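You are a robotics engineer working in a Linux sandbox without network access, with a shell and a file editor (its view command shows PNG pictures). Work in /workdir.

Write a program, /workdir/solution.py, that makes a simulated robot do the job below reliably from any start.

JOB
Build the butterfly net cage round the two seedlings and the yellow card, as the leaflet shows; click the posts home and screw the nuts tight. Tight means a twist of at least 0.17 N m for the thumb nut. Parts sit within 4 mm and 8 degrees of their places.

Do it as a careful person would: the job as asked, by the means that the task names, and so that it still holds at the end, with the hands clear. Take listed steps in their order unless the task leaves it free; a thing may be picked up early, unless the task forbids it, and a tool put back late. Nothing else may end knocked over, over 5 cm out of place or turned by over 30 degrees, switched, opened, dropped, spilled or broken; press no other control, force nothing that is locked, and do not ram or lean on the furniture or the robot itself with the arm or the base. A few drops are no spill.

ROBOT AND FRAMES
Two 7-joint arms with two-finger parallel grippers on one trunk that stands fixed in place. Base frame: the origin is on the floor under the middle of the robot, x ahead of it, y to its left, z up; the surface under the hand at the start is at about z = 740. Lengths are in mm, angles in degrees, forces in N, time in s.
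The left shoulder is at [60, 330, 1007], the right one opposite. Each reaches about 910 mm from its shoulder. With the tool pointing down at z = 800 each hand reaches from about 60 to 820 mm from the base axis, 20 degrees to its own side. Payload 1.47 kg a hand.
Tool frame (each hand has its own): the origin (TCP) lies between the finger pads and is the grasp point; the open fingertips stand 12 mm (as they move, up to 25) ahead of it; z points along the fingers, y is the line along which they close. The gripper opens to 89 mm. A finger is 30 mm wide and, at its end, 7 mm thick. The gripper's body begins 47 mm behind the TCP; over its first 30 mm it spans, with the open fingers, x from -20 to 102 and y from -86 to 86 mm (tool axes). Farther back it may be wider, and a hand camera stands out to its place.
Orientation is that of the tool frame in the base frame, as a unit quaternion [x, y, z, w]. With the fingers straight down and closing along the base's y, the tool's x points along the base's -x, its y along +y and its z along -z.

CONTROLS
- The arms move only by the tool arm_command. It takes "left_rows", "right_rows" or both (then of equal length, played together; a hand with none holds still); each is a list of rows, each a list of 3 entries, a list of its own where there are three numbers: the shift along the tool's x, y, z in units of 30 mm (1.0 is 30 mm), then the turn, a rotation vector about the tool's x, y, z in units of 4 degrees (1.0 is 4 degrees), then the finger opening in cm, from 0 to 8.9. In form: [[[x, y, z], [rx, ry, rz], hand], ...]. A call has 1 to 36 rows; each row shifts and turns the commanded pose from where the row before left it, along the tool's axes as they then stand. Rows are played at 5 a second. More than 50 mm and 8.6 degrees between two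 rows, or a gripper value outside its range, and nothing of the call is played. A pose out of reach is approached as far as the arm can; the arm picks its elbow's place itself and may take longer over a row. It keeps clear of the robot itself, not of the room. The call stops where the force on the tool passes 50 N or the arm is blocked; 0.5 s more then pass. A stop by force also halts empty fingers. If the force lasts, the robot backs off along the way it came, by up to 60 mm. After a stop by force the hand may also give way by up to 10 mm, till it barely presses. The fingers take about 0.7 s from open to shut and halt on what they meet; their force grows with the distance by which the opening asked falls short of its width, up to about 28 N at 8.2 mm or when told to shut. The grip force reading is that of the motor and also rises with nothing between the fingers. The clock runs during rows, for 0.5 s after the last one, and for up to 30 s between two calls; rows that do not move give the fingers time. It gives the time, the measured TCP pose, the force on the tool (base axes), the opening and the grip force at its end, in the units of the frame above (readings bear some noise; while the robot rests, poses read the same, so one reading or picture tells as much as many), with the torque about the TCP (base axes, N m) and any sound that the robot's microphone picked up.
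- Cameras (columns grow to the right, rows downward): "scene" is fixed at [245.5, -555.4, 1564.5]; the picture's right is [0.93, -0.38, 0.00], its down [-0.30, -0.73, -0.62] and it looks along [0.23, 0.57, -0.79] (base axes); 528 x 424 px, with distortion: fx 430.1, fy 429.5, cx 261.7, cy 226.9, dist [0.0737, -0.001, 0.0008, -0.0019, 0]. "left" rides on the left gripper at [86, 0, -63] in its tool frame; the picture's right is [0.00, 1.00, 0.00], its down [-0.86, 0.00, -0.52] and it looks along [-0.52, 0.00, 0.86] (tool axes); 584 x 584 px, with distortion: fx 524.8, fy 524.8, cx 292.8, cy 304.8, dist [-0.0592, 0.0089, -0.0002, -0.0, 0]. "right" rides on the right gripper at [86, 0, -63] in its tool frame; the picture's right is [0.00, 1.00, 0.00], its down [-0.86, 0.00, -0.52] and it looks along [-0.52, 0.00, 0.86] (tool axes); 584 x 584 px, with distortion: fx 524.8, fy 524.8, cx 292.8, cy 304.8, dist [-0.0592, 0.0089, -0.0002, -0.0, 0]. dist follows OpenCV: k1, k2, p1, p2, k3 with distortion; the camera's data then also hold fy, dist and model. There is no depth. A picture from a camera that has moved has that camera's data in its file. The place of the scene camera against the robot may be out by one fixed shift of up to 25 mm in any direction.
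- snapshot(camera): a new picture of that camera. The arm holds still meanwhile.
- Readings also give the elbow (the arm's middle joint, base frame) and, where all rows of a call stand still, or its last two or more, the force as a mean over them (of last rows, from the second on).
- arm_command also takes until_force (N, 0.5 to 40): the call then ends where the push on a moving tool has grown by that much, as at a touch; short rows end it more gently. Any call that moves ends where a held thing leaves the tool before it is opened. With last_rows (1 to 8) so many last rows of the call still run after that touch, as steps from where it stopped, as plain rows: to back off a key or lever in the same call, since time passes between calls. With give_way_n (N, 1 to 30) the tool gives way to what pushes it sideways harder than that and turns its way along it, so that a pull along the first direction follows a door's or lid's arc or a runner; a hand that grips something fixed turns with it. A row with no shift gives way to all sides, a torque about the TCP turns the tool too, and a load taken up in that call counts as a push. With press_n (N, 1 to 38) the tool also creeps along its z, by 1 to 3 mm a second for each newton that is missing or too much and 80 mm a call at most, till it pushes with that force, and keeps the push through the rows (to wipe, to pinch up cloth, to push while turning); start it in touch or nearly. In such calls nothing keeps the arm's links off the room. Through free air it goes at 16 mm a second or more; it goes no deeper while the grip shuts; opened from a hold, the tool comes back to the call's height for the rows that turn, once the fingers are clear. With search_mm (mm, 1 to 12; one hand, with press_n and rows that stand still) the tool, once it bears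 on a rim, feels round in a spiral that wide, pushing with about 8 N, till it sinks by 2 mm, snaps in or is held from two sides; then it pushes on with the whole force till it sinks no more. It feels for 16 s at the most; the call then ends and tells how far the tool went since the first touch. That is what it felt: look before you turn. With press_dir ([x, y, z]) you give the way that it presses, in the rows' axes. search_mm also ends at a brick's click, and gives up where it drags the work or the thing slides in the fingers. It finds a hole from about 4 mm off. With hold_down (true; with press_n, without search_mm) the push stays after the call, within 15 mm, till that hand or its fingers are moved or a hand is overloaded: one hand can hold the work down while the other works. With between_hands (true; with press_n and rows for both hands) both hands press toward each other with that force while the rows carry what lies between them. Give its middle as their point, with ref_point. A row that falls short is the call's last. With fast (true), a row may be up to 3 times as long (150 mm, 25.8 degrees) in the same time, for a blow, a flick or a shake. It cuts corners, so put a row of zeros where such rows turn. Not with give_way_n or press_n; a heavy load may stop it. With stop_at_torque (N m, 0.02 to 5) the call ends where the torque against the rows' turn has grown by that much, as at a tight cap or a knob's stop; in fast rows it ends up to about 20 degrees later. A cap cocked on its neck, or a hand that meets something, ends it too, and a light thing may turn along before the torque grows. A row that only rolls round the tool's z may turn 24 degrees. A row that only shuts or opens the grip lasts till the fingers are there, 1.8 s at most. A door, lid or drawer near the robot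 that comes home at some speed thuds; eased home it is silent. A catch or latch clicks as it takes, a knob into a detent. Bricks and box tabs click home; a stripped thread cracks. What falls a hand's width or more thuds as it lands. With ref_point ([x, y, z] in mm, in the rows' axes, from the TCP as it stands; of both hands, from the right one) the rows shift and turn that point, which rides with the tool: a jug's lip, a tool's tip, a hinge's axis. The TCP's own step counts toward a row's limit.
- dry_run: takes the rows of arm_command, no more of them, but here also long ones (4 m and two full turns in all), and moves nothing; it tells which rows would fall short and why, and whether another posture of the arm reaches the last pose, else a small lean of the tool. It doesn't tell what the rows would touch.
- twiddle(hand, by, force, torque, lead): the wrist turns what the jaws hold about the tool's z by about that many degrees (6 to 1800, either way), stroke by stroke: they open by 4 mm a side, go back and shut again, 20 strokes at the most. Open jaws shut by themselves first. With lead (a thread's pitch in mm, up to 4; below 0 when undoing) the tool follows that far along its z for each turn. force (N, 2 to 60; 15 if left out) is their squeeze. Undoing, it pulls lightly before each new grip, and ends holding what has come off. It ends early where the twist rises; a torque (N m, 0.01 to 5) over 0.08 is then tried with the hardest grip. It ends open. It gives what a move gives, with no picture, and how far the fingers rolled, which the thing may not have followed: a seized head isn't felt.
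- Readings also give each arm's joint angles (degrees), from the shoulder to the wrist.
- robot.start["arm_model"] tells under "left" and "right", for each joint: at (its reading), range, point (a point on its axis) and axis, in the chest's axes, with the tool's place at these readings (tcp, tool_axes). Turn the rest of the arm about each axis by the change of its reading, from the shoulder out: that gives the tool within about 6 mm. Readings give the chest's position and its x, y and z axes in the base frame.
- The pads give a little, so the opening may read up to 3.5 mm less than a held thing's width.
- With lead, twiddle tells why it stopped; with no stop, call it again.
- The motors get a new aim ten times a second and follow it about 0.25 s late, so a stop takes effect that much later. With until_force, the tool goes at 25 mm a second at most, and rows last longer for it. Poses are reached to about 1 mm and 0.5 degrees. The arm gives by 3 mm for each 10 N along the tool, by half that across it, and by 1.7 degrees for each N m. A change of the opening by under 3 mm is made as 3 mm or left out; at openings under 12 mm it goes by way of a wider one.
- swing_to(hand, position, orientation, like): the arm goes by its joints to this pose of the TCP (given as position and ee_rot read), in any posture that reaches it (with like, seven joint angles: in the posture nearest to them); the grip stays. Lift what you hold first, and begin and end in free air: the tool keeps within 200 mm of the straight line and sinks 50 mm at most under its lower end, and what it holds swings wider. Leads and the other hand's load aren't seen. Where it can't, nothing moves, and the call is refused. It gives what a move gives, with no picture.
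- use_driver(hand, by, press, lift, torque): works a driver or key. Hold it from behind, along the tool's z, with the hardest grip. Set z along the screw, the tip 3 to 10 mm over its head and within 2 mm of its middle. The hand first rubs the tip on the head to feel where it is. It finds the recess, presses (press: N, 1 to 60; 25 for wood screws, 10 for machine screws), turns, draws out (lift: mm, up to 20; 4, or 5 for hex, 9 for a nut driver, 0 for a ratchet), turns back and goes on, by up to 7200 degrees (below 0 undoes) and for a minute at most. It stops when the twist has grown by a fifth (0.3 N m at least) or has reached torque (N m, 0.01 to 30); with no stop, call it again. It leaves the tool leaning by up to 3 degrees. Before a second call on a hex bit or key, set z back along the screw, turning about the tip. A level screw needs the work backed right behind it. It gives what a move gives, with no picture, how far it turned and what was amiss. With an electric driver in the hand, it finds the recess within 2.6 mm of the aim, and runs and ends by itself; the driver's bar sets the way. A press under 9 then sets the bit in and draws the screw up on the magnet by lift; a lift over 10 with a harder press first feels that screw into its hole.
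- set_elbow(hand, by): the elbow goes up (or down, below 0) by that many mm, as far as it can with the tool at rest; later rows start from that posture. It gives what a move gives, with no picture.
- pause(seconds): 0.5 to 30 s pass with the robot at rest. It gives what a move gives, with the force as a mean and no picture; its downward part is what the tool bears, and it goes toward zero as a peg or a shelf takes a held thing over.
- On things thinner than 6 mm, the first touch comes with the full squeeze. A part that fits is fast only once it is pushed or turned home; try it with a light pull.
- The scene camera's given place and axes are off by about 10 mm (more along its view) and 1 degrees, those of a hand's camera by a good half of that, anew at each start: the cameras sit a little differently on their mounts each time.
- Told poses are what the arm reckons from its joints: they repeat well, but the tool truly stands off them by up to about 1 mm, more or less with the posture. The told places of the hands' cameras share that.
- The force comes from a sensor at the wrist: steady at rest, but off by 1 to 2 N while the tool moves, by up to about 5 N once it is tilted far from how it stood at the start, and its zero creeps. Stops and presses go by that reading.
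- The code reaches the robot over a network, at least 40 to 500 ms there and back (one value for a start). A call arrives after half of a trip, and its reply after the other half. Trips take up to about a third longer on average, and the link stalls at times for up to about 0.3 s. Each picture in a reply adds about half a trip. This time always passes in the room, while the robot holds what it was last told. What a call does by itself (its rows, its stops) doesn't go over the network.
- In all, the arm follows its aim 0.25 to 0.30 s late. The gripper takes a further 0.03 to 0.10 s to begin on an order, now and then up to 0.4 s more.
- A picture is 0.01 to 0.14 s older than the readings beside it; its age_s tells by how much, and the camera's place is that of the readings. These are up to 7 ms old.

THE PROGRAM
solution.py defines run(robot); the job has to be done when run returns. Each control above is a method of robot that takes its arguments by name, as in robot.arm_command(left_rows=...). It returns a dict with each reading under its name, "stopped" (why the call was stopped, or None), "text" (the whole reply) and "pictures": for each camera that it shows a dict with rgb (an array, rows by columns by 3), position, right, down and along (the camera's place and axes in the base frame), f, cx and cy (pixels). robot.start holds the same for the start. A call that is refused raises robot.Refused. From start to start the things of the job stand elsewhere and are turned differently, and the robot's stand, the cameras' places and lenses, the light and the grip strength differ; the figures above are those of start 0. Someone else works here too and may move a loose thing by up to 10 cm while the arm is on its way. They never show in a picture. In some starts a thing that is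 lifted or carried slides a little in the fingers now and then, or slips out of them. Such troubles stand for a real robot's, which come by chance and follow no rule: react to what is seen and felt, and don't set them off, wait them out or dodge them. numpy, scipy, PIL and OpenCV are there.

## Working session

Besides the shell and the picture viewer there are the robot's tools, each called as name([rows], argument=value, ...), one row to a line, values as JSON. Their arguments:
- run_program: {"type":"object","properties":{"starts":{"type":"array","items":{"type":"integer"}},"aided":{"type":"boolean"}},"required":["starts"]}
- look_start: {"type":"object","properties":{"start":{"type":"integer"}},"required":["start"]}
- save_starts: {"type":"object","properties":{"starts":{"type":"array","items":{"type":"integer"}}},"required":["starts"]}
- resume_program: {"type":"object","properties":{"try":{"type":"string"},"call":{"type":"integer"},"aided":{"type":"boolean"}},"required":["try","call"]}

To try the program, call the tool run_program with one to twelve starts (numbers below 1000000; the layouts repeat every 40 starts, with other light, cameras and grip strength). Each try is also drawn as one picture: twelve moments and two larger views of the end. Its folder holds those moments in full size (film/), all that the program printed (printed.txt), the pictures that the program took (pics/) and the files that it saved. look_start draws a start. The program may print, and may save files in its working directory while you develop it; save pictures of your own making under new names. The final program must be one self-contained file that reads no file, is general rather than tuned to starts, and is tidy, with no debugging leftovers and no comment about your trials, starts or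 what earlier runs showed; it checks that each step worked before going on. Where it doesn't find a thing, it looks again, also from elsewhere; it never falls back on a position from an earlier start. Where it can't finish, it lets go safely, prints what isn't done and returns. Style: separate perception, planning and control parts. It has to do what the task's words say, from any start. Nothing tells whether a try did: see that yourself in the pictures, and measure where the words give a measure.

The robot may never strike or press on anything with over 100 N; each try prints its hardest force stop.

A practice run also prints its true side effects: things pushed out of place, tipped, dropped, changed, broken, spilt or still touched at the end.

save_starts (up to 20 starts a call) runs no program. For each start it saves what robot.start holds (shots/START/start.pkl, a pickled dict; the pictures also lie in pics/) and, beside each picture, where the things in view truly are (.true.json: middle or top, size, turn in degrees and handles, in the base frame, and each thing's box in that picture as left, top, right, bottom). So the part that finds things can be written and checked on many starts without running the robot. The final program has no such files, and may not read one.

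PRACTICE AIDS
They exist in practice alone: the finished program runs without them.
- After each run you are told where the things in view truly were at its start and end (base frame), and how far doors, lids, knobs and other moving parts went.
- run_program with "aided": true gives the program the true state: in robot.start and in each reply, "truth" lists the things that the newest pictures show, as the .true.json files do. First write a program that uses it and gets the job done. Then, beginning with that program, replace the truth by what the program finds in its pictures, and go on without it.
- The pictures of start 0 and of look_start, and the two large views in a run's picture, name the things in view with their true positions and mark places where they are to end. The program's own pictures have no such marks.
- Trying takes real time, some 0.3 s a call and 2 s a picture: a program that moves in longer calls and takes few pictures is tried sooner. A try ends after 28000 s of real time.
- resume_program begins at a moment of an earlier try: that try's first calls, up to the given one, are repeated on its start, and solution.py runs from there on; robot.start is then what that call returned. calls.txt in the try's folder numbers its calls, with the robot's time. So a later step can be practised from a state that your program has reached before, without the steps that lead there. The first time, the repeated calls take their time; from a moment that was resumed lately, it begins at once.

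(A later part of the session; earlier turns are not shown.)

```bash
cd /workdir; cat src/c_0scene.py src/c_edges.py src/d_locate.py
```

```text
# ======================================================================================
# The scene: what is known of the things on the table
# ======================================================================================

CELL, MAP_CORNER, MAP_SIZE = 2.0, np.array([100.0, -750.0]), (460, 760)     # maps are seen from above


def cells(points):
    """Column and row of points on a map."""
    return (np.asarray(points)[..., :2] - MAP_CORNER) / CELL


def blank_map(value=0.0):
    return np.full(MAP_SIZE[::-1], value, np.float32)


def paint(chart, points, value):
    cv2.fillConvexPoly(chart, cv2.convexHull(np.int32(np.round(cells(points) * 16))), float(value), shift=4)


def inside(corners, point):
    """How far inside an outline a point lies, seen from above."""
    return cv2.pointPolygonTest(np.float32(corners[:, :2]), (float(point[0]), float(point[1])), True)


def disc(radius):
    size = 2 * int(round(radius / CELL)) + 1
    return cv2.getStructuringElement(cv2.MORPH_ELLIPSE, (size, size))


@dataclass(eq=False)
class Part:
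    kind: Kind
    pose: np.ndarray

    @property
    def middle(self):
        return apply(self.pose, [0, 0, self.kind.middle])


@dataclass
class Scene:
    base: np.ndarray
    board: np.ndarray = None                        # the corners of its top
    holders: list = field(default_factory=list)     # (shape, pose)
    loose: list = field(default_factory=list)       # parts that are still to be used
    built: list = field(default_factory=list)       # (kind, seat on the base)

    @property
    def board_height(self):
        return self.board[0, 2]

    def cage_top(self):
        """The corners of the level on the cage that a part can lie on."""
        if any(kind is ROOF for kind, _ in self.built):
            return apply(self.base, level(oblong(218, 148), POST_BODY + ROOF_PLATE))
        return apply(self.base, level(oblong(230, 160), 0))

    def ground(self, point):
        if inside(self.cage_top(), point) > 0:
            return self.cage_top()[0, 2]
        return self.board_height - (BOARD_HEIGHT if inside(self.board, point) < 0 else 0)

    def cage(self):
        return [(BASE.shape, self.base)] + [(kind.shape, self.base @ seat) for kind, seat in self.built]

    def around_cage(self, without=None):
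        return self.holders + [(part.kind.shape, part.pose) for part in self.loose if part is not without]

    def things(self, without=None):
        return self.cage() + self.around_cage(without)

    def free_levels(self, margin):
        """The heights at which parts may lie, each with a map of where: round the cage and on it."""
        around, on_cage = blank_map(), blank_map()
        paint(around, self.board, 1)
        around = cv2.dilate(around, disc(margin))
        paint(on_cage, self.cage_top(), 1)
        for chart, height in ((around, self.board_height), (on_cage, self.cage_top()[0, 2])):
            for shape, pose in replace(self, holders=[]).things():
                for corners in (apply(pose, solid.corners) for solid in shape.solids if solid.tint):
                    if chart is around or corners[:, 2].max() > height + 9:
                        paint(chart, corners, 0)
            yield height, chart


# ======================================================================================
# Perception
# ======================================================================================

BASE_COLOUR = np.array([0.80, 0.66, 0.68])      # colours are scaled so that bare board is white
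TINTS = {                                       # mixes of red, green and blue that bring out edges
    "dark": lambda r, g, b: -0.33 * r - 0.55 * g - 0.12 * b,
    "light": lambda r, g, b: 0.33 * r + 0.55 * g + 0.12 * b,
    "bright": lambda r, g, b: np.maximum(g, b),
    "green": lambda r, g, b: -0.9 * r + 0.15 * g,
    "clay": lambda r, g, b: r - 1.2 * g,
    "white": lambda r, g, b: -0.45 * r + 0.2 * g + 0.7 * b,
    "yellow": lambda r, g, b: -0.45 * r + 1.2 * g - 0.55 * b,
}
MARKS = {                                       # how far a colour is that of a kind of thing, 0 to 1
    "wood": lambda r, g, b: ramp(g / r, 1.15, 0.65),
    "board": lambda r, g, b: ramp(abs(g / r - 1.02), 0.13, 0.08) * ramp(b / g, 1.27, 1.17) * ramp(g, 0.45, 0.6),
    "yellow": lambda r, g, b: ramp(b / g, 0.92, 0.7) * ramp(g / r, 0.85, 0.95) * ramp(g, 0.5, 0.7),
    "clay": lambda r, g, b: ramp(g / r, 0.82, 0.68),
    "green": lambda r, g, b: ramp(g / r, 1.3, 1.65),
    "white": lambda r, g, b: ramp(b, 1.2, 1.55),
    "grey": lambda r, g, b: ramp(g, 0.6, 0.4) * ramp(b / g, 0.95, 1.1),
}
EDGE_SLOPE = 0.012                              # the weakest change of tint per pixel at an edge
AIM_ERROR = 0.06                                # how far views from different postures disagree


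def ramp(values, nought, one):
    return np.clip((values - nought) / (one - nought), 0, 1)


class Eye:
    """What is known of one hand's camera: its true place on the hand and its colour cast."""

    def __init__(self, picture, tool):
        self.told_mount = inverse(tool) @ told_camera(picture)
        self.mount = self.told_mount
        self.white = np.array([190.0, 150.0, 96.0])


def told_camera(picture):
    pose = shift(*picture["position"])
    axes = np.column_stack([picture["right"], picture["down"], picture["along"]])
    pose[:3, :3] = Rotation.from_matrix(axes).as_matrix()
    return pose


class View:
    """One picture of a hand's camera."""

    def __init__(self, picture, eye, position, opening):
        self.eye, self.opening = eye, opening
        self.rgb = np.asarray(picture["rgb"], np.uint8)
        self.tool = told_camera(picture) @ inverse(eye.told_mount)
        self.tool[:3, 3] = position
        self.focal = np.array([picture["f"], picture.get("fy", picture["f"])])
        self.centre = np.array([picture["cx"], picture["cy"]])
        self.lens = np.array(picture.get("dist", np.zeros(5)), float)
        self.size = np.array(self.rgb.shape[1::-1])
        self._kept = {}

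    @property
    def camera(self):
        return self.tool @ self.eye.mount

    def pixels(self, points):
        """Where points in the camera's frame lie in the picture (far off, if out of sight)."""
        depth = np.maximum(points[..., 2], 1e-3)
        x, y = np.clip(points[..., 0] / depth, -1.2, 1.2), np.clip(points[..., 1] / depth, -1.2, 1.2)
        k1, k2, p1, p2, k3 = self.lens
        square = x * x + y * y
        scale = 1 + square * (k1 + square * (k2 + square * k3))
        bent = np.stack([x * scale + 2 * p1 * x * y + p2 * (square + 2 * x * x),
                         y * scale + 2 * p2 * x * y + p1 * (square + 2 * y * y)], -1)
        return bent * self.focal + self.centre

    def project(self, points):
        return self.pixels(apply(inverse(self.camera), points))

    def shows(self, pixels, border=4):
        return np.all((pixels >= border) & (pixels <= self.size - 1 - border), -1)

    def _keep(self, key, make):
        key = (key, *self.eye.white)
        if key not in self._kept:
            self._kept[key] = make()
        return self._kept[key]

    def colours(self):
        return self.rgb.astype(np.float32) / self.eye.white.astype(np.float32)

    def tinted(self, tint):
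        return self._keep(TINTS[tint], lambda: TINTS[tint](*cv2.split(self.colours())))

    def marked(self, mark):
        return self._keep(MARKS[mark], lambda: MARKS[mark](*cv2.split(cv2.GaussianBlur(self.colours(), (3, 3), 0.6) + 0.01)))

    def unhidden(self):
        """1 where the picture shows the room, 0 where it shows the fingers."""
        mask = np.ones(self.rgb.shape[:2], np.float32)
        for solid in hand_shape(round(self.opening)).solids:
            if solid.tint:
                hull = cv2.convexHull(np.int32(self.pixels(apply(inverse(self.eye.mount), solid.corners))))
                cv2.fillConvexPoly(mask, hull, 0)
        return cv2.erode(mask, np.ones((9, 9)))


def sample(image, pixels, outside=0.0):
    """The image's values at an array of pixel positions."""
    flat = np.asarray(pixels, np.float32).reshape(-1, 2)
    padded = np.zeros((-(-len(flat) // 1024) * 1024 or 1024, 2), np.float32)
    padded[:len(flat)] = flat
    values = cv2.remap(image, padded.reshape(-1, 1024, 2), None, cv2.INTER_LINEAR, borderValue=outside)
    return values.reshape(-1, *image.shape[2:])[:len(flat)].reshape(pixels.shape[:-1] + image.shape[2:])


def crosses(solid, points, eye, grow, behind):
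    """Which sight lines from the eye to the points (or on behind them) meet a solid."""
    planes = solid.planes
    at_point = points @ planes[:, :3].T + planes[:, 3] - grow
    change = planes[:, :3] @ eye + planes[:, 3] - grow - at_point
    meet = -at_point / np.where(np.abs(change) < 1e-9, 1e-9, change)
    enter = np.where(change <= -1e-9, meet, -np.inf).max(1)
    leave = np.where(change > -1e-9, meet, np.inf).min(1)
    return np.maximum(enter, -2.0 if behind else 0.0) < np.minimum(leave, 1.0)


def showing_edges(view, shape, seen_at, others):
    """Indices of a shape's edge points that a view shows; poses are in the camera's frame."""
    eye = place_of(inverse(seen_at))
    points = shape.edges[:, 0]
    facing = np.einsum("nkj,nj->nk", shape.edges[:, 3:], eye - points) > 0
    index = np.flatnonzero((facing[:, 0] != facing[:, 1]) & view.shows(view.pixels(apply(seen_at, points))))
    for number, solid in enumerate(shape.solids):
        if solid.tint:
            owners = shape.owners[index]
            hidden = crosses(solid, points[index], eye, -0.2, False)
            blends = crosses(solid, points[index], eye, 0.5, True) & (shape.tints[index] == solid.tint)
            index = index[~((hidden | blends) & (owners != number) & (owners >= 0) | hidden & (owners < 0))]
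    for other, other_at in others:
        other_eye = place_of(inverse(other_at))
        local = apply(inverse(other_at) @ seen_at, points)
        local += 3 * unit(other_eye - local)
        if crosses(other.box, local[index], other_eye, 1.0, False).any():
            for solid in other.solids:
                if solid.tint:
                    index = index[~crosses(solid, local[index], other_eye, 1.0, False)]
    return index


class Trace:
    """The edge points of one shape in one view, and the edges found near them."""

    def __init__(self, view, shape, seen_at, others=()):
        index = showing_edges(view, shape, seen_at, others)
        self.view, self.points, self.tints = view, shape.edges[index, 0], shape.tints[index]
        self.pixels = self.project(seen_at)
        along, outward = (view.pixels(apply(seen_at, self.points + 0.1 * shape.edges[index, k])) - self.pixels
                          for k in (1, 2))
        self.along = unit(along)
        self.weight = np.linalg.norm(along, axis=1) * apply(seen_at, self.points)[:, 2] / (0.1 * view.focal[0])
        across = self.along[:, ::-1] * [1, -1]
        self.across = across * np.sign(np.sum(across * outward, 1))[:, None]
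        self.found = self.strength = None

    def project(self, seen_at):
        return self.view.pixels(apply(seen_at, self.points))

    def tint_at(self, pixels):
        """Each edge point's own tint at pixel positions that are listed point by point."""
        values = np.zeros(pixels.shape[:-1], np.float32)
        for tint in set(self.tints):
            values[self.tints == tint] = sample(self.view.tinted(tint), pixels[self.tints == tint])
        return values

    def search(self, reach):
        """Find the edge across each point, within so many pixels."""
        steps = np.arange(-reach - 3, reach + 3.1, 0.5)
        line = self.pixels[:, None, :] + steps[:, None] * self.across[:, None, :]
        profile = np.mean([self.tint_at(line + k * self.along[:, None, :]) for k in (-1, 0, 1)], 0)
        fall = -2 * ndimage.gaussian_filter1d(profile, 1.5, axis=1, order=1, mode="nearest")
        middle, before, after = fall[:, 1:-1], fall[:, :-2], fall[:, 2:]
        peaks = (middle >= before) & (middle > after) & (np.abs(steps[1:-1]) <= reach)
        best = np.argmax(np.where(peaks, middle, 0) * np.exp(-(steps[1:-1] / reach) ** 2), 1)
        peaks, middle, before, after = (v[np.arange(len(best)), best] for v in (peaks, middle, before, after))
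        offset = steps[best + 1] + 0.25 * (after - before) / np.maximum(2 * middle - before - after, 1e-9)
        self.found = self.pixels + np.where(peaks, offset, 0)[:, None] * self.across
        self.strength = np.where(peaks, middle, 0)
        return self

    def misses(self, seen_at):
        return np.sum((self.found - self.project(seen_at)) * self.across, 1)


def nudge(values):
    """A small pose from three shifts and three turns."""
    return shift(*values[:3]) @ turn(*values[3:])


def adjust(pairs, seen_at, spread, start=None, reaches=(4, 3, 2, 2)):
    """Fit unknowns so that shapes lie on the edges in their views.

    pairs lists (view, shape, other shapes); seen_at gives the shapes' poses in their cameras for
    values of the unknowns, which are expected within spread of 0. Returns the values, the traces
    and each edge point's remaining miss in pixels (large where no edge was found).
    """
    spread = np.asarray(spread, float)
    free = np.flatnonzero(spread)
    values = np.zeros(len(spread)) if start is None else np.array(start, float)

    def misses(at):
        return np.concatenate([trace.misses(pose) for trace, pose in zip(traces, seen_at(at))])

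    for reach in reaches:
        traces = [Trace(view, shape, pose, others).search(reach)
                  for (view, shape, others), pose in zip(pairs, seen_at(values))]
        trust = np.clip(np.concatenate([trace.strength for trace in traces]) / EDGE_SLOPE - 1, 0, 2) / 2
        trust *= np.concatenate([trace.weight for trace in traces])
        miss = misses(values)
        slopes = np.column_stack([(miss - misses(values + 0.02 * np.eye(len(spread))[k])) / 0.02 for k in free])
        step = np.zeros(len(free))
        for width in (reach, reach / 2, reach / 4, reach / 4):
            weight = trust / (1 + ((miss - slopes @ step) / width) ** 2) ** 2
            step = np.linalg.solve(slopes.T @ (slopes * weight[:, None]) + np.diag(spread[free] ** -2),
                                   slopes.T @ (weight * miss) - values[free] * spread[free] ** -2)
        values[free] += step
    return values, traces, np.where(trust > 0, misses(values), 99.0)


@dataclass
class Fit:
    """How well shapes lie on the edges in some views after they were moved."""
    move: np.ndarray
    matched: float
    looked_for: float
    weakest: float              # the share that is matched of the edges that run in the worst direction

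    @property
    def share(self):
        return self.matched / max(self.looked_for, 1)

    @property
    def score(self):
        return (self.share + self.weakest) / 2


def fit_shapes(members, views, frame, spread, others=(), reaches=(6, 4, 3, 2)):
    """Move (shape, pose) members as one onto their edges; spread is given in a frame's axes."""
    cameras, frame = [inverse(view.camera) for view in views], rigid(frame)
    pairs = []
    for view, camera in zip(views, cameras):
        around = [*members, *others, (hand_shape(round(view.opening)), view.tool)]
        around = [(shape, camera @ pose) for shape, pose in around]
        pairs += [(view, shape, around[:i] + around[i + 1:]) for i, (shape, _) in enumerate(members)]

    def move(values):
        return frame @ nudge(values[:6]) @ inverse(frame)

    def seen_at(values):
        moved = move(values)
        return [turn(*aim, 0) @ camera @ moved @ pose
                for camera, aim in zip(cameras, values[6:].reshape(-1, 2)) for _, pose in members]

    aims = [AIM_ERROR if len(views) > 1 else 0] * 2 * len(views)
    values, traces, misses = adjust(pairs, seen_at, [*spread, *aims], reaches=reaches)
    weights = np.concatenate([trace.weight for trace in traces])
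    LAST.update(traces=traces, misses=misses, seen=seen_at(values), values=values)  # dev
    matched = weights * (np.abs(misses) < 1.2)
    facing = (np.vstack([trace.across for trace in traces]) @ circle(2, sides=24).T) ** 4
    return Fit(move(values), matched.sum(), weights.sum(), np.min((matched @ facing + 1) / (weights @ facing + 2)))


def likeliest(shape, views, poses, offsets, count):
    """Of all poses moved by all offsets, those whose edges meet the most contrast."""
    scored = []
    for pose in poses:
        total, number = np.zeros(len(offsets)), 0
        for view in views:
            camera = inverse(view.camera)
            trace = Trace(view, shape, camera @ pose, [(hand_shape(round(view.opening)), camera @ view.tool)])
            if len(trace.points):
                pixels = view.project(apply(pose, trace.points)[:, None, :] + offsets)
                gap = max(2.0, view.focal[0] / np.linalg.norm(place_of(camera @ pose))) * trace.across[:, None, :]
                total += trace.weight @ np.tanh((trace.tint_at(pixels - gap) - trace.tint_at(pixels + gap)) / 0.25)
                number += trace.weight.sum()
        scored.append((total.max() / (number + 10), shift(*offsets[total.argmax()]) @ pose))
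    return [pose for _, pose in sorted(scored, key=lambda entry: -entry[0])[:count]]


def grid(x, y, z, step=2.0):
    """Offsets within so many mm along each axis."""
    return np.array(list(itertools.product(*(step * np.arange(-(r // step), r // step + 1) for r in (x, y, z)))))


def calibrate(views, base):
    """Find a camera's true place on its hand from views of its fingers and of the base.

    Returns the place, the base's pose and the share of the edges that agree with them.
    """
    eye = views[0].eye
    fingers = [(view, finger_outline(view.opening), []) for view in views if 20 < view.opening < 70]

    def fingers_at(values):
        return [inverse(eye.told_mount @ nudge(values[:6]))] * len(fingers)

    def all_at(values):
        mount, moved = eye.told_mount @ nudge(values[:6]), base @ nudge(values[6:12])
        cameras = [view.tool @ nudge(error) @ mount for view, error in zip(views, values[12:].reshape(-1, 6))]
        return fingers_at(values) + [inverse(camera) @ moved for camera in cameras]

    tries = [adjust(fingers, fingers_at, [10, 10, 20, 0, 0, 1], [x, y, z, 0, 0, 0], (24, 16, 10, 6, 3))
             for x in (-4, 4) for y in (-4, 4) for z in (-12, 0, 12)]
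    values = max(tries, key=lambda result: np.sum(np.abs(result[2]) < 1))[0]
    mount = eye.told_mount @ nudge(values)
    pairs = fingers + [(view, base_shape(), [(hand_shape(round(view.opening)), inverse(mount))]) for view in views]
    spread = [10, 10, 20, 1, 1, 1, 10, 10, 10, 0.05, 0.05, 3] + [0.7, 0.7, 0.7, 0.05, 0.05, 0.05] * len(views)
    start = np.concatenate([values, np.zeros(len(spread) - 6)])
    values, traces, misses = adjust(pairs, all_at, spread, start, (20, 14, 9, 6, 4, 3, 2))
    ends = np.cumsum([len(trace.points) for trace in traces])[:-1]
    share = min(np.mean(np.abs(part) < 1) for part in np.split(misses, ends))
    return eye.told_mount @ nudge(values[:6]), base @ nudge(values[6:12]), share
```

```bash
cd /workdir; cat src/d_mfind.py src/d_nheld.py src/e_plan.py
```

```text
def top_view(views, mark, z):
    """A colour mark on the level z, seen from above: its mean over the views that show a place."""
    columns, rows = np.meshgrid(*map(np.arange, MAP_SIZE))
    points = level(np.column_stack([columns.ravel(), rows.ravel()]) * CELL + MAP_CORNER, z)
    total, count = blank_map(), blank_map()
    for view in views:
        pixels, unhidden = view.project(points).reshape(*total.shape, 2), view.unhidden()
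        total += sample(view.marked(mark) * unhidden, pixels)
        count += sample(unhidden, pixels)
    return total / np.maximum(count, 0.5)


def spots(chart, look, count, least):
    """Level poses at which a look's outline fits the marks on a map best."""
    reach = int(np.linalg.norm(look.outline, axis=1).max() / CELL) + 6
    best, yaws = blank_map(-1), blank_map()
    for yaw in np.arange(0, max(look.period, 1), np.clip(150 / reach, 3, 12)):
        def filled(ring):
            points = apply(turn(z=yaw), level(ring, 0))[:, :2] / CELL + reach
            return cv2.fillConvexPoly(np.zeros((2 * reach + 1,) * 2, np.float32), np.int32(points * 16), 1, shift=4)

        inside = filled(look.outline) - (0 if look.hole is None else filled(look.hole))
        around = cv2.dilate(inside, disc(8)) - cv2.dilate(inside, disc(2))
        score = cv2.filter2D(chart, -1, inside / inside.sum() - around / around.sum())
        yaws[score > best] = yaw
        best = np.maximum(best, score)
    for _ in range(count):
        _, score, _, (column, row) = cv2.minMaxLoc(best)
        if score < least:
            return
        spot = shift(*(MAP_CORNER + CELL * np.array([column, row]))) @ turn(z=yaws[row, column])
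        paint(best, apply(spot, level(look.outline * 1.6 + 5 * np.sign(look.outline), 0)), -1)
        yield spot, score


def views_of(point, views, count=3):
    """The nearest views that show a point."""
    def shows(view):
        pixel = view.project(point)
        return view.shows(pixel, 15) and sample(view.unhidden(), pixel) > 0.5

    return sorted(filter(shows, views), key=lambda view: np.linalg.norm(place_of(view.camera) - point))[:count]


def fit_part(part, views, scene, guess, reaches=(5, 3, 2)):
    """Fit a loose part near a guess. An upright one keeps its height and stays upright."""
    free = tilt_of(guess) > 1 and len(views) > 1
    spread = [4, 4, 4 * free, 10 * free, 10 * free, 6 * bool(part.kind.period or free)]
    middle = apply(guess, [0, 0, part.kind.middle])
    fit = fit_shapes([(part.kind.shape, guess)], views, shift(*middle), spread, scene.things(part), reaches)
    return fit.move @ guess, fit


def levelled(kind, pose):
    """A round part that is tilted, turned about its axis so that its y axis is level."""
    if kind.period or tilt_of(pose) < 1:
        return pose
    return pose @ turn(z=heading(-pose[2, :2]))


def best_pose(part, views, scene, guesses, within=10):
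    """The best fit of a part near any of some poses. An upright one wins where they are close."""
    results = []
    for upright in (True, False):
        poses = [pose for pose in guesses if (tilt_of(pose) < 1) == upright]
        offsets = grid(within, within, 0 if upright or len(views) < 2 else 4)
        for guess in likeliest(part.kind.shape, views, poses, offsets, 2 if upright else 5):
            pose, fit = fit_part(part, views, scene, guess)
            results.append((fit.share + 0.04 * upright, levelled(part.kind, pose), fit))
        if results and max(result[0] for result in results) > 0.95:
            break
    return max(results, key=lambda result: result[0])[1:]


def find_parts(kind, views, scene, count, strayed=False):
    """Up to so many parts of a kind that are not in the scene yet. A strayed one may be anywhere."""
    levels = list(scene.free_levels(220 if strayed else 75))
    found = []
    for (height, free), look in itertools.product(levels if strayed and kind is NUT else levels[:1], kind.looks):
        chart = top_view(views, look.mark, height + look.height) * free
        for spot, score in spots(chart, look, 2 * count + 3, 0.2):
            spot[2, 3] = scene.ground(place_of(spot))
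            part = Part(kind, spot @ look.poses[0])
            near = views_of(part.middle, views)
            if near:
                part.pose, fit = best_pose(part, near, scene, [spot @ pose for pose in look.poses])
                if DEBUG: print("   ", kind.name, part.middle, round(tilt_of(part.pose)), len(near), round(fit.matched), round(fit.share, 2), round(score,2))  # dev
                if fit.share > 0.6 and fit.matched > 20:
                    found.append((fit.share + 0.4 * score, part))
    parts = []
    for _, part in sorted(found, key=lambda entry: -entry[0]):
        if all(np.linalg.norm(part.middle - other.middle) > 15 for other in parts):
            parts.append(part)
    return parts[:count]


def find_base(view, table_height):
    """The base's rough pose, or None. Its colour tells the camera's colour cast."""
    look = BASE.looks[0]
    chart = top_view([view], look.mark, table_height + BOARD_HEIGHT + look.height)
    patch = level(np.array([(x, y) for x in range(-100, 101, 10) for y in (-40, -30, 30, 40)]), 0)
    for spot, _ in spots(chart, look, 4, 0.05):
        guess = shift(z=table_height + BOARD_HEIGHT) @ spot @ look.poses[0]
        view.eye.white = np.maximum(np.median(sample(view.rgb, view.project(apply(guess, patch))), 0), 1) / BASE_COLOUR
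        fit = fit_shapes([(BASE.shape, guess)], [view], guess, [10, 10, 20, 0, 0, 4], reaches=(12, 8, 5, 3, 2))
        if fit.share > 0.6 and fit.matched > 200:
            return fit.move @ guess
    return None


def find_board(views, base):
    """The corners of the top of the board that the base stands on."""
    z = base[2, 3] - BASE_HEIGHT
    chart = cv2.morphologyEx(np.uint8(top_view(views, "board", z) > 0.45), cv2.MORPH_OPEN, disc(6))
    paint(chart, apply(base, level(oblong(250, 180), 0)), 1)
    labels = cv2.connectedComponents(chart)[1]
    column, row = np.int32(cells(place_of(base)))
    points = np.argwhere(labels == labels[row, column])[:, ::-1]
    return level(cv2.boxPoints(cv2.minAreaRect(np.float32(points))) * CELL + MAP_CORNER, z)


def fit_held(kind, view, held):
    """A part's pose in the tool's frame, and the fit. It may have slid down or swung between the pads."""
    shape, pads = kind.held_shape or kind.shape, view.tool @ shift(z=tip_depth(view.opening) - 10)
    pads = shift(*place_of(pads)) @ turn(z=heading(pads[:3, 1]) - 90)

    def fitted(pose, slide=3):
        spread = [0.7, 0.3, slide, 0.3, 1.5, 2 if kind is ROOF else 0.3]
        fit = fit_shapes([(shape, pose)], [view], pads, spread, reaches=(10, 6, 4, 2))
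        moved = fit.move @ pose @ inverse(view.tool @ held)
        doubt = 0.012 * np.linalg.norm(turn_of(moved)) + 0.006 * distance(moved @ pads, pads)
        return fit.score - doubt, inverse(view.tool) @ fit.move @ pose, fit

    results = [fitted(view.tool @ held, 1)]
    if results[0][2].score < 0.8:
        results += [fitted(shift(z=-slide) @ view.tool @ held) for slide in range(3, 25, 4)]
        swung = [pads @ turn(y=y, z=z) @ inverse(pads) @ view.tool @ held
                 for y in range(-18, 19, 3) for z in (range(-9, 10, 3) if kind is ROOF else [0])]
        slides = (grid(3, 0, 10, 1.0) - 8 * UP) @ pads[:3, :3].T
        results += [fitted(pose) for pose in likeliest(shape, [view], swung, slides, 4)]
    return max(results, key=lambda result: result[0] + 0.04 * (result is results[0]))[1:]


def fit_cage(view, scene, base, others=()):
    """Fit the base and its posts, or else the roof, near a guess; returns the base's pose and the fit."""
    cage = replace(scene, base=base).cage()
    firm = ([member for member in cage if member[0] is ROOF.shape]
            or [member for member in cage if member[0] in (BASE.shape, POST.shape)])
    around = [member for member in cage if all(member is not other for other in firm)]
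    reach = np.clip(2000 / (view.camera[2, 3] - firm[-1][1][2, 3]), 8, 18)
    fit = fit_shapes(firm, [view], base, [3, 3, 0.7, 0, 0, 1.5], [*around, *scene.around_cage(), *others],
                     np.geomspace(reach, 2, 5))
    return fit.move @ base, fit


def search_cage(view, scene, within, others=()):
    """The best fit of the cage within some mm of where it was."""
    kind, seat = next((entry for entry in scene.built if entry[0] is ROOF), (BASE, shift()))
    turned = [scene.base @ turn(z=by) @ seat for by in np.arange(-within / 4, within / 4 + 0.1, 1.5)]
    guesses = likeliest(kind.shape, [view], turned, grid(within, within, 0, 1.0 if within < 20 else 2.5), 3)
    results = [fit_cage(view, scene, guess @ inverse(seat), others) for guess in guesses]
    return max(results, key=lambda result: result[1].score)


def fit_seated(kind, seat, view, scene):
    """Fit a part that should sit at a seat; returns how far it is off, as a pose, and the fit."""
    pose = scene.base @ seat
    around = replace(scene, built=[entry for entry in scene.built if entry[1] is not seat]).things()
    spread = [1, 1, 2, 1, 1, 2 * bool(kind.period)]
    fits = [(fit_shapes([(kind.shape, guess)], [view], guess, spread, around), guess)
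            for guess in [pose] + [pose @ shift(z=4)] * (kind is NUT)]
    fit, guess = max(fits, key=lambda entry: entry[0].score)
    return inverse(pose) @ fit.move @ guess, fit


# ======================================================================================
# Planning
# ======================================================================================

SHOULDERS = {"left": np.array([60.0, 330.0, 1007.3]), "right": np.array([60.0, -330.0, 1007.3])}
FULL_STRETCH = 643.0            # from shoulder to wrist, with a little to spare
WRIST_TURN = 112.0              # either way from the middle of its range
CLEARANCES = {9: 0.0, 5: 0.5, 2: 2.0}       # room beside the hand, and the cost of having no more
NEAR, FAR = 8, 24               # room kept on the way, close to its ends and elsewhere


def stretch(side, tool):
    """How far the arm has to stretch for a pose of its tool."""
    span = place_of(tool) - 247 * tool[:3, 2] - SHOULDERS[side]
    along = span @ tool[:3, 2]
    return np.hypot(along, np.sqrt(max(span @ span - along ** 2, 0)) - 76)


def easy_yaw(side, point):
    """The tool's yaw at which the wrist is in the middle of its range."""
    return heading(point - SHOULDERS[side]) + 180


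def winding(side, tool):
    return wrapped(yaw_and_swing(tool)[0] - easy_yaw(side, place_of(tool)))


def in_reach(side, tool):
    return stretch(side, tool) <= FULL_STRETCH and abs(winding(side, tool)) <= WRIST_TURN


class Heights:
    """How high things stand at each place. What is above them can go straight up and down."""

    def __init__(self, chart):
        self.charts = {margin: cv2.dilate(chart, disc(margin)) for margin in (*CLEARANCES, NEAR, FAR)}

    @classmethod
    def of(cls, scene, without=None):
        chart = blank_map(scene.board_height - BOARD_HEIGHT)
        solids = [apply(pose, solid.corners) for shape, pose in scene.things(without) for solid in shape.solids]
        for corners in sorted([scene.board, *solids], key=lambda points: points[:, 2].max()):
            paint(chart, corners, corners[:, 2].max())
        unseen = int(cells(scene.board.max(0) + 35)[0])
        chart[:, unseen:] = scene.board_height + 250
        return cls(chart)

    def lack(self, points, margin):
        """How far points have to rise to be above everything within a margin of them."""
        columns, rows = np.clip(np.rint(cells(points)).astype(int), 0, np.array(MAP_SIZE) - 1).T
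        return float(np.max(self.charts[margin][rows, columns] - points[:, 2]))


def blend(side, start, goal, count):
    """Poses along a straight line, with the wrist turning the way that its range allows."""
    ends = [[*place_of(pose), easy_yaw(side, place_of(pose)) + winding(side, pose), *yaw_and_swing(pose)[1]]
            for pose in (start, goal)]
    return [shift(*row[:3]) @ turn(*row[4:]) @ attitude(row[3]) for row in np.linspace(*ends, count + 1)]


def route(side, start, goal, outline, heights):
    """A way over everything for points on the tool: straight up, across and straight down."""
    swivel = abs(winding(side, goal) - winding(side, start)) + np.linalg.norm(turn_of(inverse(start) @ goal))
    poses = blend(side, start, goal, int(max(distance(start, goal) / 25, swivel / 8)) + 1)
    for _ in range(3):
        needs = []
        for pose in poses:
            points = apply(pose, outline)
            away = min(np.abs(points - apply(end, outline))[:, :2].max() for end in (start, goal))
            lack = heights.lack(points, NEAR) + 10 if away < 40 else heights.lack(points, FAR) + 22
            needs.append(pose[2, 3] + lack)
        needs[0], needs[-1] = max(needs[0], start[2, 3]), max(needs[-1], goal[2, 3])
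        levels = np.minimum(np.maximum.accumulate(needs), np.maximum.accumulate(needs[::-1])[::-1])
        for number, (pose, z) in enumerate(zip(poses, levels)):
            pose[2, 3] = z
            if 0 < number < len(poses) - 1:
                inward = unit(SHOULDERS[side][:2] - pose[:2, 3])
                pose[:2, 3] += inward * max(0, stretch(side, pose) - FULL_STRETCH) * 1.1
    return poses


def viewpoints(side, eye, target, away, heights, like=None):
    """Tool poses whose camera looks at a target from so far away; the nearest to like come first."""
    yaw = easy_yaw(side, target)
    like = attitude(yaw, -31) if like is None else like - shift(*place_of(like)) + np.eye(4)
    attitudes = [like] + [attitude(yaw + by, lean) for by in range(-90, 91, 15) for lean in (0, -15, -31, -45, -60)]
    for pose in sorted(attitudes, key=lambda pose: np.linalg.norm(turn_of(inverse(like) @ pose))):
        tool = shift(*(target - apply(pose @ eye.mount, [0, 0, away]))) @ pose
        sight = apply(tool @ eye.mount, np.linspace([0, 0, 0], [0, 0, away - 75], 40))
        if (in_reach(side, tool) and heights.lack(apply(tool, hand_shape(60).skin), NEAR) < -10
                and heights.lack(sight, 2) < 0):
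            yield tool


@dataclass(frozen=True)
class Handling:
    width: float                # of the part between the pads
    squeeze: float              # the opening that is asked to hold it
    wide: float                 # the opening on the way in and out
    height: float               # of the gripped point on the part
    pads: tuple                 # which point of the pads comes there: x, and how far behind the tips
    leans: tuple                # of the tool, about the line along which it closes
    step: float                 # between the directions from which the part can be gripped
    entry: float                # how far over its seat it starts to go in
    push: float                 # the force that sets it down
    inside: float               # how far over its seat it is surely in
    offsets: tuple = (0,)       # of the gripped point along the part, towards the camera
    drop: float = 0.0           # how far over its seat it may be let go
    aside: float = 0.0          # how far beside its seat it is held to be looked at
    floor: float = -np.inf      # the lowest height on the part that the fingers may come to


SMALL_LEANS = (0, -8, -15, -22, -30, 8, 15, 22, 30)
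ALL_LEANS = (*SMALL_LEANS, -38, -45, -52, -60, 38, 45, 52, 60)
PANEL_PADS = ((0, 36), (0, 28), (0, 20))
HANDLING = {
    CARD: Handling(3, 0, 18, CARD_HEIGHT, ((0, 42), (0, 30)), SMALL_LEANS, 180, SINK, 4, 8, aside=14),
    SEEDLING: Handling(50, 46, 70, POT_HEIGHT - 2, ((0, 18), (0, 11)), ALL_LEANS, 15, SINK, 4, 6),
    POST: Handling(22, 0, 42, PEG + POST_BODY, ((0, 52),), (0, -8, -15, -22, 8, 15), 90, PEG, 6, 6, aside=14),
    SHORT_PANEL: Handling(4, 0, 18, PANEL_HEIGHT, PANEL_PADS, ALL_LEANS, 180, POST_BODY, 6, 10, (0, -15, 15), 25),
    LONG_PANEL: Handling(4, 0, 18, PANEL_HEIGHT, PANEL_PADS, ALL_LEANS, 180, POST_BODY, 6, 10,
                         (18, 40, -20, -40, -58), 25),
    ROOF: Handling(25, 0, 45, KNOB_TOP, ((0, 18), (0, 15), (0, 13)), (0, -8, -15, -22, 8, 15), 15, STUD, 5, 6,
                   floor=ROOF_PLATE + 2.5),
    NUT: Handling(25, 0, 40, 9.5, ((0, 6.5), (7, 5), (-7, 5), (0, 4)), ALL_LEANS, 18, STUD - ROOF_PLATE, 5, 6,
                  aside=14),
}


def is_upright(part):
    return tilt_of(part.pose) < 8


def is_upside_down(part):
    return part.kind is NUT and tilt_of(part.pose) > 125


def grasp_styles(kind, from_below=False):
    """Ways to hold a part: a cost and the tool's pose in the part's frame, camera towards +x."""
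    how = HANDLING[kind]
    for lean, (x, depth), (number, offset) in itertools.product(how.leans, how.pads, enumerate(how.offsets)):
        pad = shift(x, 0, tip_depth(how.width) - depth)
        style = shift(offset, 0, how.height) @ attitude(180, lean) @ inverse(pad)
        if from_below:
            style = shift(z=NUT_HEIGHT) @ turn(y=180) @ style
        if apply(style, hand_shape(how.width).skin)[:, 2].min() >= how.floor:
            yield abs(lean) * (0.04 if lean > 0 else 0.03) + 0.12 * (how.pads[0][1] - depth) + 0.3 * number, style


def station(side, tool, heights, opening, load, drop=0.0):
    """The cost of working at a pose and how far above it the hand has to stay, or None."""
    if not in_reach(side, tool) or tool[2, 2] > -0.45:
        return None
    hand = apply(tool, hand_shape(opening).skin)
    lacks = {margin: max(0.0, heights.lack(hand, margin) + 1.5) for margin in CLEARANCES}
    options = [(CLEARANCES[margin] + 0.06 * lack, lack) for margin, lack in lacks.items() if lack <= drop]
    if not options:
        return None
    rise = max(heights.lack(hand, NEAR), heights.lack(apply(tool, load), NEAR)) + 10
    reach = stretch(side, shift(z=rise) @ tool)
    if reach > FULL_STRETCH:
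        return None
    cost, lack = min(options)
    return cost + 0.04 * max(0, reach - 615) + 0.6 * (winding(side, tool) / WRIST_TURN) ** 2, lack


@dataclass
class Move:
    """A way to take a part to a target."""
    cost: float
    side: str
    part: Part
    rock: np.ndarray            # a round part's turn, or the small tilt that the grip gives a part in its holder
    grasp: np.ndarray           # the tool's pose in the part's frame
    target: np.ndarray          # the part's pose on the base
    drop: float

    @property
    def pick(self):
        return self.part.pose @ self.rock @ self.grasp


def picks(side, part, style, heights):
    """The cost, rock and grasp of each direction from which a part can be taken in a style."""
    how = HANDLING[part.kind]
    rocks = (0, 3, -3) if part.kind is LONG_PANEL else (0,)
    load = apply(inverse(style), part.kind.shape.skin)
    lies_level = abs(wrapped(tilt_of(part.pose), 180)) < 8
    for yaw, by in itertools.product(np.arange(0, 360, how.step if lies_level else 180), rocks):
        rock, grasp = (turn(x=by), turn(z=yaw) @ style) if part.kind.period else (turn(z=yaw), style)
        result = station(side, part.pose @ rock @ grasp, heights, how.wide, load)
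        if result:
            yield result[0] + 0.4 * abs(by), rock, grasp


def moves(scene, parts, target, drop):
    """All ways to take one of some parts to a target on the base, the best first."""
    found = []
    for part in parts:
        kind, how = part.kind, HANDLING[part.kind]
        heights, stations = Heights.of(scene, part), {}
        targets = [turned_about(place_of(target), (0, 0, yaw), target) for yaw in np.arange(0, 360, kind.period or how.step)]
        styles = enumerate(grasp_styles(kind, is_upside_down(part)))
        for side, (number, (cost, style)) in itertools.product(SHOULDERS, styles):
            for (pick_cost, rock, grasp), turned in itertools.product(picks(side, part, style, heights), targets):
                key = side, number, round(heading((turned @ grasp)[:3, 1])) % 360
                if key not in stations:
                    load = apply(inverse(grasp), kind.shape.skin)
                    stations[key] = station(side, scene.base @ turned @ grasp, heights, how.wide, load, drop)
                if stations[key]:
                    outward = unit(place_of(target)[:2]) @ (turned @ grasp)[:2, 0]
                    total = cost + pick_cost + stations[key][0] - 0.3 * outward
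                    found.append(Move(total, side, part, rock, grasp, turned, stations[key][1]))
    return sorted(found, key=lambda move: move.cost)


def finished(scene):
    """The scene as it will be once the roof is on."""
    built = [(kind, seat) for kind, seats in LEAFLET if kind is not NUT for seat in seats]
    return replace(scene, built=built, loose=[part for part in scene.loose if part.kind is NUT])


def can_be_picked(scene, part):
    heights = Heights.of(scene, part)
    return any(cost < 2 for side in SHOULDERS for _, style in grasp_styles(part.kind)
               for cost, _, _ in picks(side, part, style, heights))


def free_spots(scene, part):
    """Upright poses on the board with room all round, those that both arms reach best first."""
    taken = blank_map()
    for shape, pose in scene.things(part):
        paint(taken, apply(pose, shape.box.corners), 1)
    room = cv2.distanceTransform(np.uint8(taken == 0), cv2.DIST_L2, 3) * CELL
    spots = []
    for x, y, _ in grid(460, 460, 0, 20) + scene.board.mean(0):
        spot = shift(x, y, scene.board_height)
        if inside(scene.board, (x, y)) > 32 and sample(room, cells((x, y))) > 45:
            reach = max(stretch(side, spot @ shift(z=30) @ TOOL_DOWN) for side in SHOULDERS)
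            spots.append((max(reach, 560) - 2 * min(sample(room, cells((x, y))), 75), spot))
    return [spot for _, spot in sorted(spots, key=lambda entry: entry[0])]


def interim_moves(scene, part, is_good):
    """Ways to stand a part on a free spot for which is_good holds, a few for each spot.

    A nut that lies upside down is first stood on its edge.
    """
    posture = shift(z=12.5) @ turn(y=90) @ shift(z=-9.5) if is_upside_down(part) else shift()
    tried = []
    for spot in free_spots(scene, part):
        if len(tried) < 12 and all(distance(spot, other) > 45 for other in tried):
            tried.append(spot)
            found = moves(scene, [part], inverse(scene.base) @ spot @ posture, 11 if part.kind is NUT else 1)
            if found and is_good(Part(part.kind, spot)):
                yield from found[:200:20]


def stroke_plans(scene, seat):
    """Ways to turn a nut: the arm, the grasp at the start of a stroke and its angle; best first."""
    how, found = HANDLING[NUT], []
    heights = Heights.of(replace(scene, built=[entry for entry in scene.built if distance(entry[1], seat) > 15]))
    for side, (cost, style) in itertools.product(SHOULDERS, grasp_styles(NUT)):
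        grasps = [turn(z=yaw) @ style for yaw in np.arange(0, -360, -how.step)]
        stations = [station(side, scene.base @ seat @ grasp, heights, how.wide, np.zeros((1, 3))) for grasp in grasps]
        for first, count in itertools.product(range(len(grasps)), (2, 4, 6, 8)):
            run = (stations * 2)[first:first + count + 1]
            if all(run):
                found.append((cost + max(entry[0] for entry in run) + 6 / count, side, grasps[first], count * how.step))
    return [entry[1:] for entry in sorted(found, key=lambda entry: entry[0])]
```

```bash
cd /workdir; cat src/f_control.py src/dev_tail.py build.py
```

```text
# ======================================================================================
# Control
# ======================================================================================

MOST_ROWS, ROW_SHIFT, ROW_TURN, ROW_ROLL = 36, 45.0, 8.0, 22.0
OPEN = 89.0
POSTURE = [0, -25, 0, 100, 0, 100, 0]       # joint angles with the elbow up and the wrist unwound


class Mishap(Exception):
    """A step did not go as planned."""


class Link:
    """The robot and its newest readings."""

    def __init__(self, robot):
        self.robot, self.readings = robot, dict(robot.start)
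        self.snaps = 0                      # how often a part was heard to click home

    def call(self, control, **arguments):
        try:
            reply = getattr(self.robot, control)(**arguments)
        except self.robot.Refused as refusal:
            raise Mishap(f"the robot refused {control}: {refusal}") from refusal
        self.readings.update(reply)
        self.snaps += "snap" in str(reply.get("heard"))
        trace_call(control, arguments, reply)  # dev
        return reply


def line(start, goal, step=ROW_SHIFT):
    """Poses on the straight line to a goal, a row apart."""
    rotation = turn_of(inverse(start) @ goal)
    count = int(max(distance(start, goal) / step, np.linalg.norm(rotation) / ROW_TURN)) + 1
    return [shift(*((place_of(goal) - place_of(start)) * k / count)) @ start @ turn(*(rotation * k / count))
            for k in range(1, count + 1)]


class Arm:
    def __init__(self, link, side):
        self.link, self.side = link, side
        self.order = OPEN                   # the opening that is asked of the fingers
        self.load = np.zeros((0, 3))        # points on what it holds, in the tool's frame
        self.eye = Eye(link.readings["pictures"][side], self.pose)

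    def reading(self, name):
        return np.array(self.link.readings[f"{self.side}_{name}"], float)

    @property
    def pose(self):
        pose = shift(*self.reading("position"))
        pose[:3, :3] = Rotation.from_quat(self.reading("ee_rot")).as_matrix()
        return pose

    @property
    def opening(self):
        return float(self.reading("grip_width"))

    def look(self):
        picture = self.link.call("snapshot", camera=self.side)["pictures"][self.side]
        return View(picture, self.eye, place_of(self.pose), self.opening)

    def rows(self, steps):
        return [[(place_of(step) / 30).tolist(), (turn_of(step) / 4).tolist(), self.order / 10] for step in steps]

    def steps_to(self, poses):
        return [inverse(before) @ after for before, after in zip([self.pose, *poses], poses)]

    def play(self, steps, rest=0, **options):
        """Play steps in the tool's frame and some rows of rest; returns why they were stopped, or None."""
        rows = self.rows([*steps, *[shift()] * rest])
        for first in range(0, len(rows), MOST_ROWS):
            reply = self.link.call("arm_command", **{f"{self.side}_rows": rows[first:first + MOST_ROWS]}, **options)
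            if reply["stopped"]:
                return reply["stopped"]
        return None

    def follow(self, poses, rest=1):
        """Go through free air along poses."""
        dense = [pose for before, after in zip([self.pose, *poses], poses) for pose in line(before, after)]
        stopped = self.play(self.steps_to(dense), rest)
        if not stopped and distance(self.pose, poses[-1]) > 10:
            note("short", self.side, self.reading("joint angles"), self.reading("elbow"), place_of(poses[-1]), distance(self.pose, poses[-1]), self.link.readings["text"][:200].replace("\n", " "))  # dev
            self.link.call("set_elbow", hand=self.side, by=200)
            stopped = self.play(self.steps_to(line(self.pose, poses[-1])), 1)
            note("raised", self.reading("joint angles"), self.reading("elbow"), distance(self.pose, poses[-1]))  # dev
        if stopped or distance(self.pose, poses[-1]) > 10:
            raise Mishap(f"the {self.side} arm did not get there: {stopped or 'out of reach'}")

    def reaches(self, *ways):
        """Whether the robot says that the arm can follow some lists of poses, one after the other."""
        count = MOST_ROWS // len(ways) - 2
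        picked = [pose for way in ways
                  for pose in [*way[:-2][::len(way) // count + 1], *way[-2:]]]
        reply = self.link.call("dry_run", **{f"{self.side}_rows": self.rows(self.steps_to(picked))})
        return "every row is in reach" in reply["text"]

    def settle(self, goal, within=0.45):
        """Work off what the arm misses of a pose close by."""
        for _ in range(5):
            if distance(self.pose, goal) < within and np.linalg.norm(turn_of(inverse(self.pose) @ goal)) < 0.3:
                return
            self.follow([goal])

    def feel_to(self, goal, force, step=4.0):
        """Go straight to a pose, slowly; returns whether something stopped the tool on its way."""
        return bool(self.play(self.steps_to(line(self.pose, goal, step)), rest=1, until_force=force))

    def is_wound_up(self):
        return abs(self.reading("joint angles")[2]) > 45

    def swing_to(self, goal):
        """Go to a pose by the joints, into the posture from which the whole board is in reach."""
        self.link.call("swing_to", hand=self.side, position=place_of(goal).tolist(),
                       orientation=Rotation.from_matrix(goal[:3, :3]).as_quat().tolist(), like=POSTURE)

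    def twist(self, point):
        """The torque on the tool about the vertical through a point, in N m."""
        lever = (place_of(self.pose) - point) / 1000
        return float((self.reading("moment") + np.cross(lever, self.reading("force")))[2])

    def rise(self, by):
        self.follow([shift(z=by) @ self.pose])

    def set_fingers(self, opening):
        self.order = opening
        self.play([], rest=2)

    def press(self, force, rows=10, **options):
        """Push straight down with a force, and give way to what pushes from the side."""
        self.play([], rows, press_n=force, press_dir=(-self.pose[2, :3]).tolist(), **options)

    def unload(self):
        self.press(1, give_way_n=1)

    def is_anchored(self):
        """Whether what the hand holds withstands a light pull."""
        self.play([], rest=3)
        before = self.reading("force")[2]
        self.play(self.steps_to([shift(z=1.5) @ self.pose]), rest=3)
        return before - self.reading("force")[2] > 1.5


class Screwing:
    """Strokes of a hand that turn a thumb nut about its upright stud."""

    PITCH = 1.0
    BEARING, TIGHT, LEAST = 0.06, 0.24, 0.2     # twists in N m: the nut bears; the aim; the least that will do

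    def __init__(self, arm, axis, start, angle):
        self.arm, self.axis, self.start, self.angle = arm, axis, start, angle
        self.twists = None                      # felt step by step, once the nut bears
        self.TIGHT = DEV_TIGHT.pop(0) if DEV_TIGHT else self.TIGHT  # dev

    def steps(self, by, most):
        """Equal steps that turn the tool clockwise about the stud and follow its thread."""
        count = max(1, int(np.ceil(abs(by) / most)))
        moved = shift(z=-self.PITCH * by / count / 360) @ turned_about(self.axis, (0, 0, -by / count), self.start)
        return [inverse(self.start) @ moved] * count

    def turned(self):
        return wrapped(-turn_of(self.arm.pose @ inverse(self.start))[2] - 90) + 90

    def twist(self, back=0):
        """The mean of three twists that were felt, so many steps back."""
        return np.mean(([0] * (3 + back) + (self.twists or []))[-3 - back:][:3])

    def has_stalled(self):
        return len(self.twists or []) > 9 and self.twist() < self.twist(6) + 0.02

    def advance(self, at_rest):
        """Turn on briskly until the nut bears, and from then on by small steps."""
        if self.twists is None:
            if self.arm.play(self.steps(self.angle - self.turned(), ROW_TURN), stop_at_torque=self.BEARING):
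                self.twists = []
        else:
            self.arm.play(self.steps(4, 2), rest=2)
            self.twists.append(self.arm.twist(self.axis) - at_rest)
            if len(self.twists) > 4 and max(self.twist(), self.twist(2)) < self.BEARING / 2:
                self.twists = None

    def stroke(self):
        """Grip, turn, let go and turn back; returns whether more strokes are of use."""
        arm, push = self.arm, inverse(self.start) @ shift(z=-0.7) @ self.start
        arm.settle(self.start, 1.3)
        at_rest = arm.twist(self.axis)
        arm.order = 0
        arm.play([shift(), push])
        if not 19 < arm.opening < 28:
            raise Mishap("there is no nut between the fingers")
        for _ in range(40):
            self.advance(at_rest)
            ended = self.twist() >= self.TIGHT or self.has_stalled()
            if ended or self.turned() > self.angle - 3:
                break
        note("stroke", self.turned(), arm.reading("force"), arm.opening, self.twists and np.round(np.array(self.twists) * 100))  # dev
        arm.set_fingers(HANDLING[NUT].wide)
        if not ended:
            arm.play(self.steps(-self.turned(), ROW_ROLL) + [inverse(push)], rest=1, fast=True)
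        return not ended

    def run(self):
        """Returns whether the nut is tight."""
        for _ in range(int(6.5 * 360 / self.angle) + 1):
            if not self.stroke():
                break
        return self.twist() >= self.LEAST


import pickle, time, traceback
np.set_printoptions(precision=1, suppress=True, linewidth=200)
DEV = dict(bench=None, kept=[], log=open('log.txt', 'w'), calls=0)
def _f(x):
    if isinstance(x, Fit): return '[%.2f %.2f/%d]' % (x.share, x.weakest, x.matched)
    if isinstance(x, (float, np.floating)): return '%.2f' % x
    if isinstance(x, tuple): return ' '.join(_f(v) for v in x)
    return str(x)
def note(*a):
    DEV['log'].write('#%d t%.0f %s\n' % (DEV['calls'], DEV['bench'].link.readings['t'], ' '.join(_f(x) for x in a))); DEV['log'].flush()
def trace_call(control, arguments, reply):
    DEV['calls'] += 1
    if control == 'dry_run':
        if 'every row' not in reply['text']: note('   dry', reply['text'][:150])
        return
    if reply.get('heard') or (reply.get('stopped') and not arguments.get('until_force')): note('   reply', control, reply.get('heard'), reply.get('stopped'))
def _scene(s):
    names = {k.shape: k.name for k in NEEDED}; hold = {k.holder: k.name for k in NEEDED if k.holder}
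    return dict(base=s.base, board=s.board, holders=[(hold[h], p) for h, p in s.holders], loose=[(p.kind.name, p.pose) for p in s.loose], built=[(k.name, p) for k, p in s.built])
def keep(view, tag, scene, kind, held, target):
    b = DEV['bench']; v = {k: x for k, x in view.__dict__.items() if k not in ('_kept', 'eye')}; v['rgb'] = cv2.imencode('.png', v['rgb'])[1]
    DEV['kept'].append(dict(tag=tag, view=v, eye=dict(view.eye.__dict__), scene=_scene(scene), kind=kind.name, held=held, target=target, truth=b.link.readings.get('truth'), call=DEV['calls'],
                            eyes={s: dict(a.eye.__dict__) for s, a in b.arms.items()}))
def start_dev(bench): DEV['bench'] = bench
def end_dev(bench): pass
_run = run
def run(robot):
    try: _run(robot)
    except Exception:
        note(traceback.format_exc()); print(traceback.format_exc()[-700:])
    pickle.dump(DEV['kept'], open('kept.pkl', 'wb'))
import os,sys
src=''.join(open('src/'+f).read() for f in sorted(os.listdir('src')) if f[1]=='_')
if 'final' in sys.argv: src=''.join(l for l in src.splitlines(True) if not l.rstrip().endswith('# dev'))
else: src+=open('src/dev_tail.py').read()+''.join(open(a).read() for a in sys.argv[1:])
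compile(src,'solution.py','exec'); open('solution.py','w').write(src); print(len(src.splitlines()),'lines')
```

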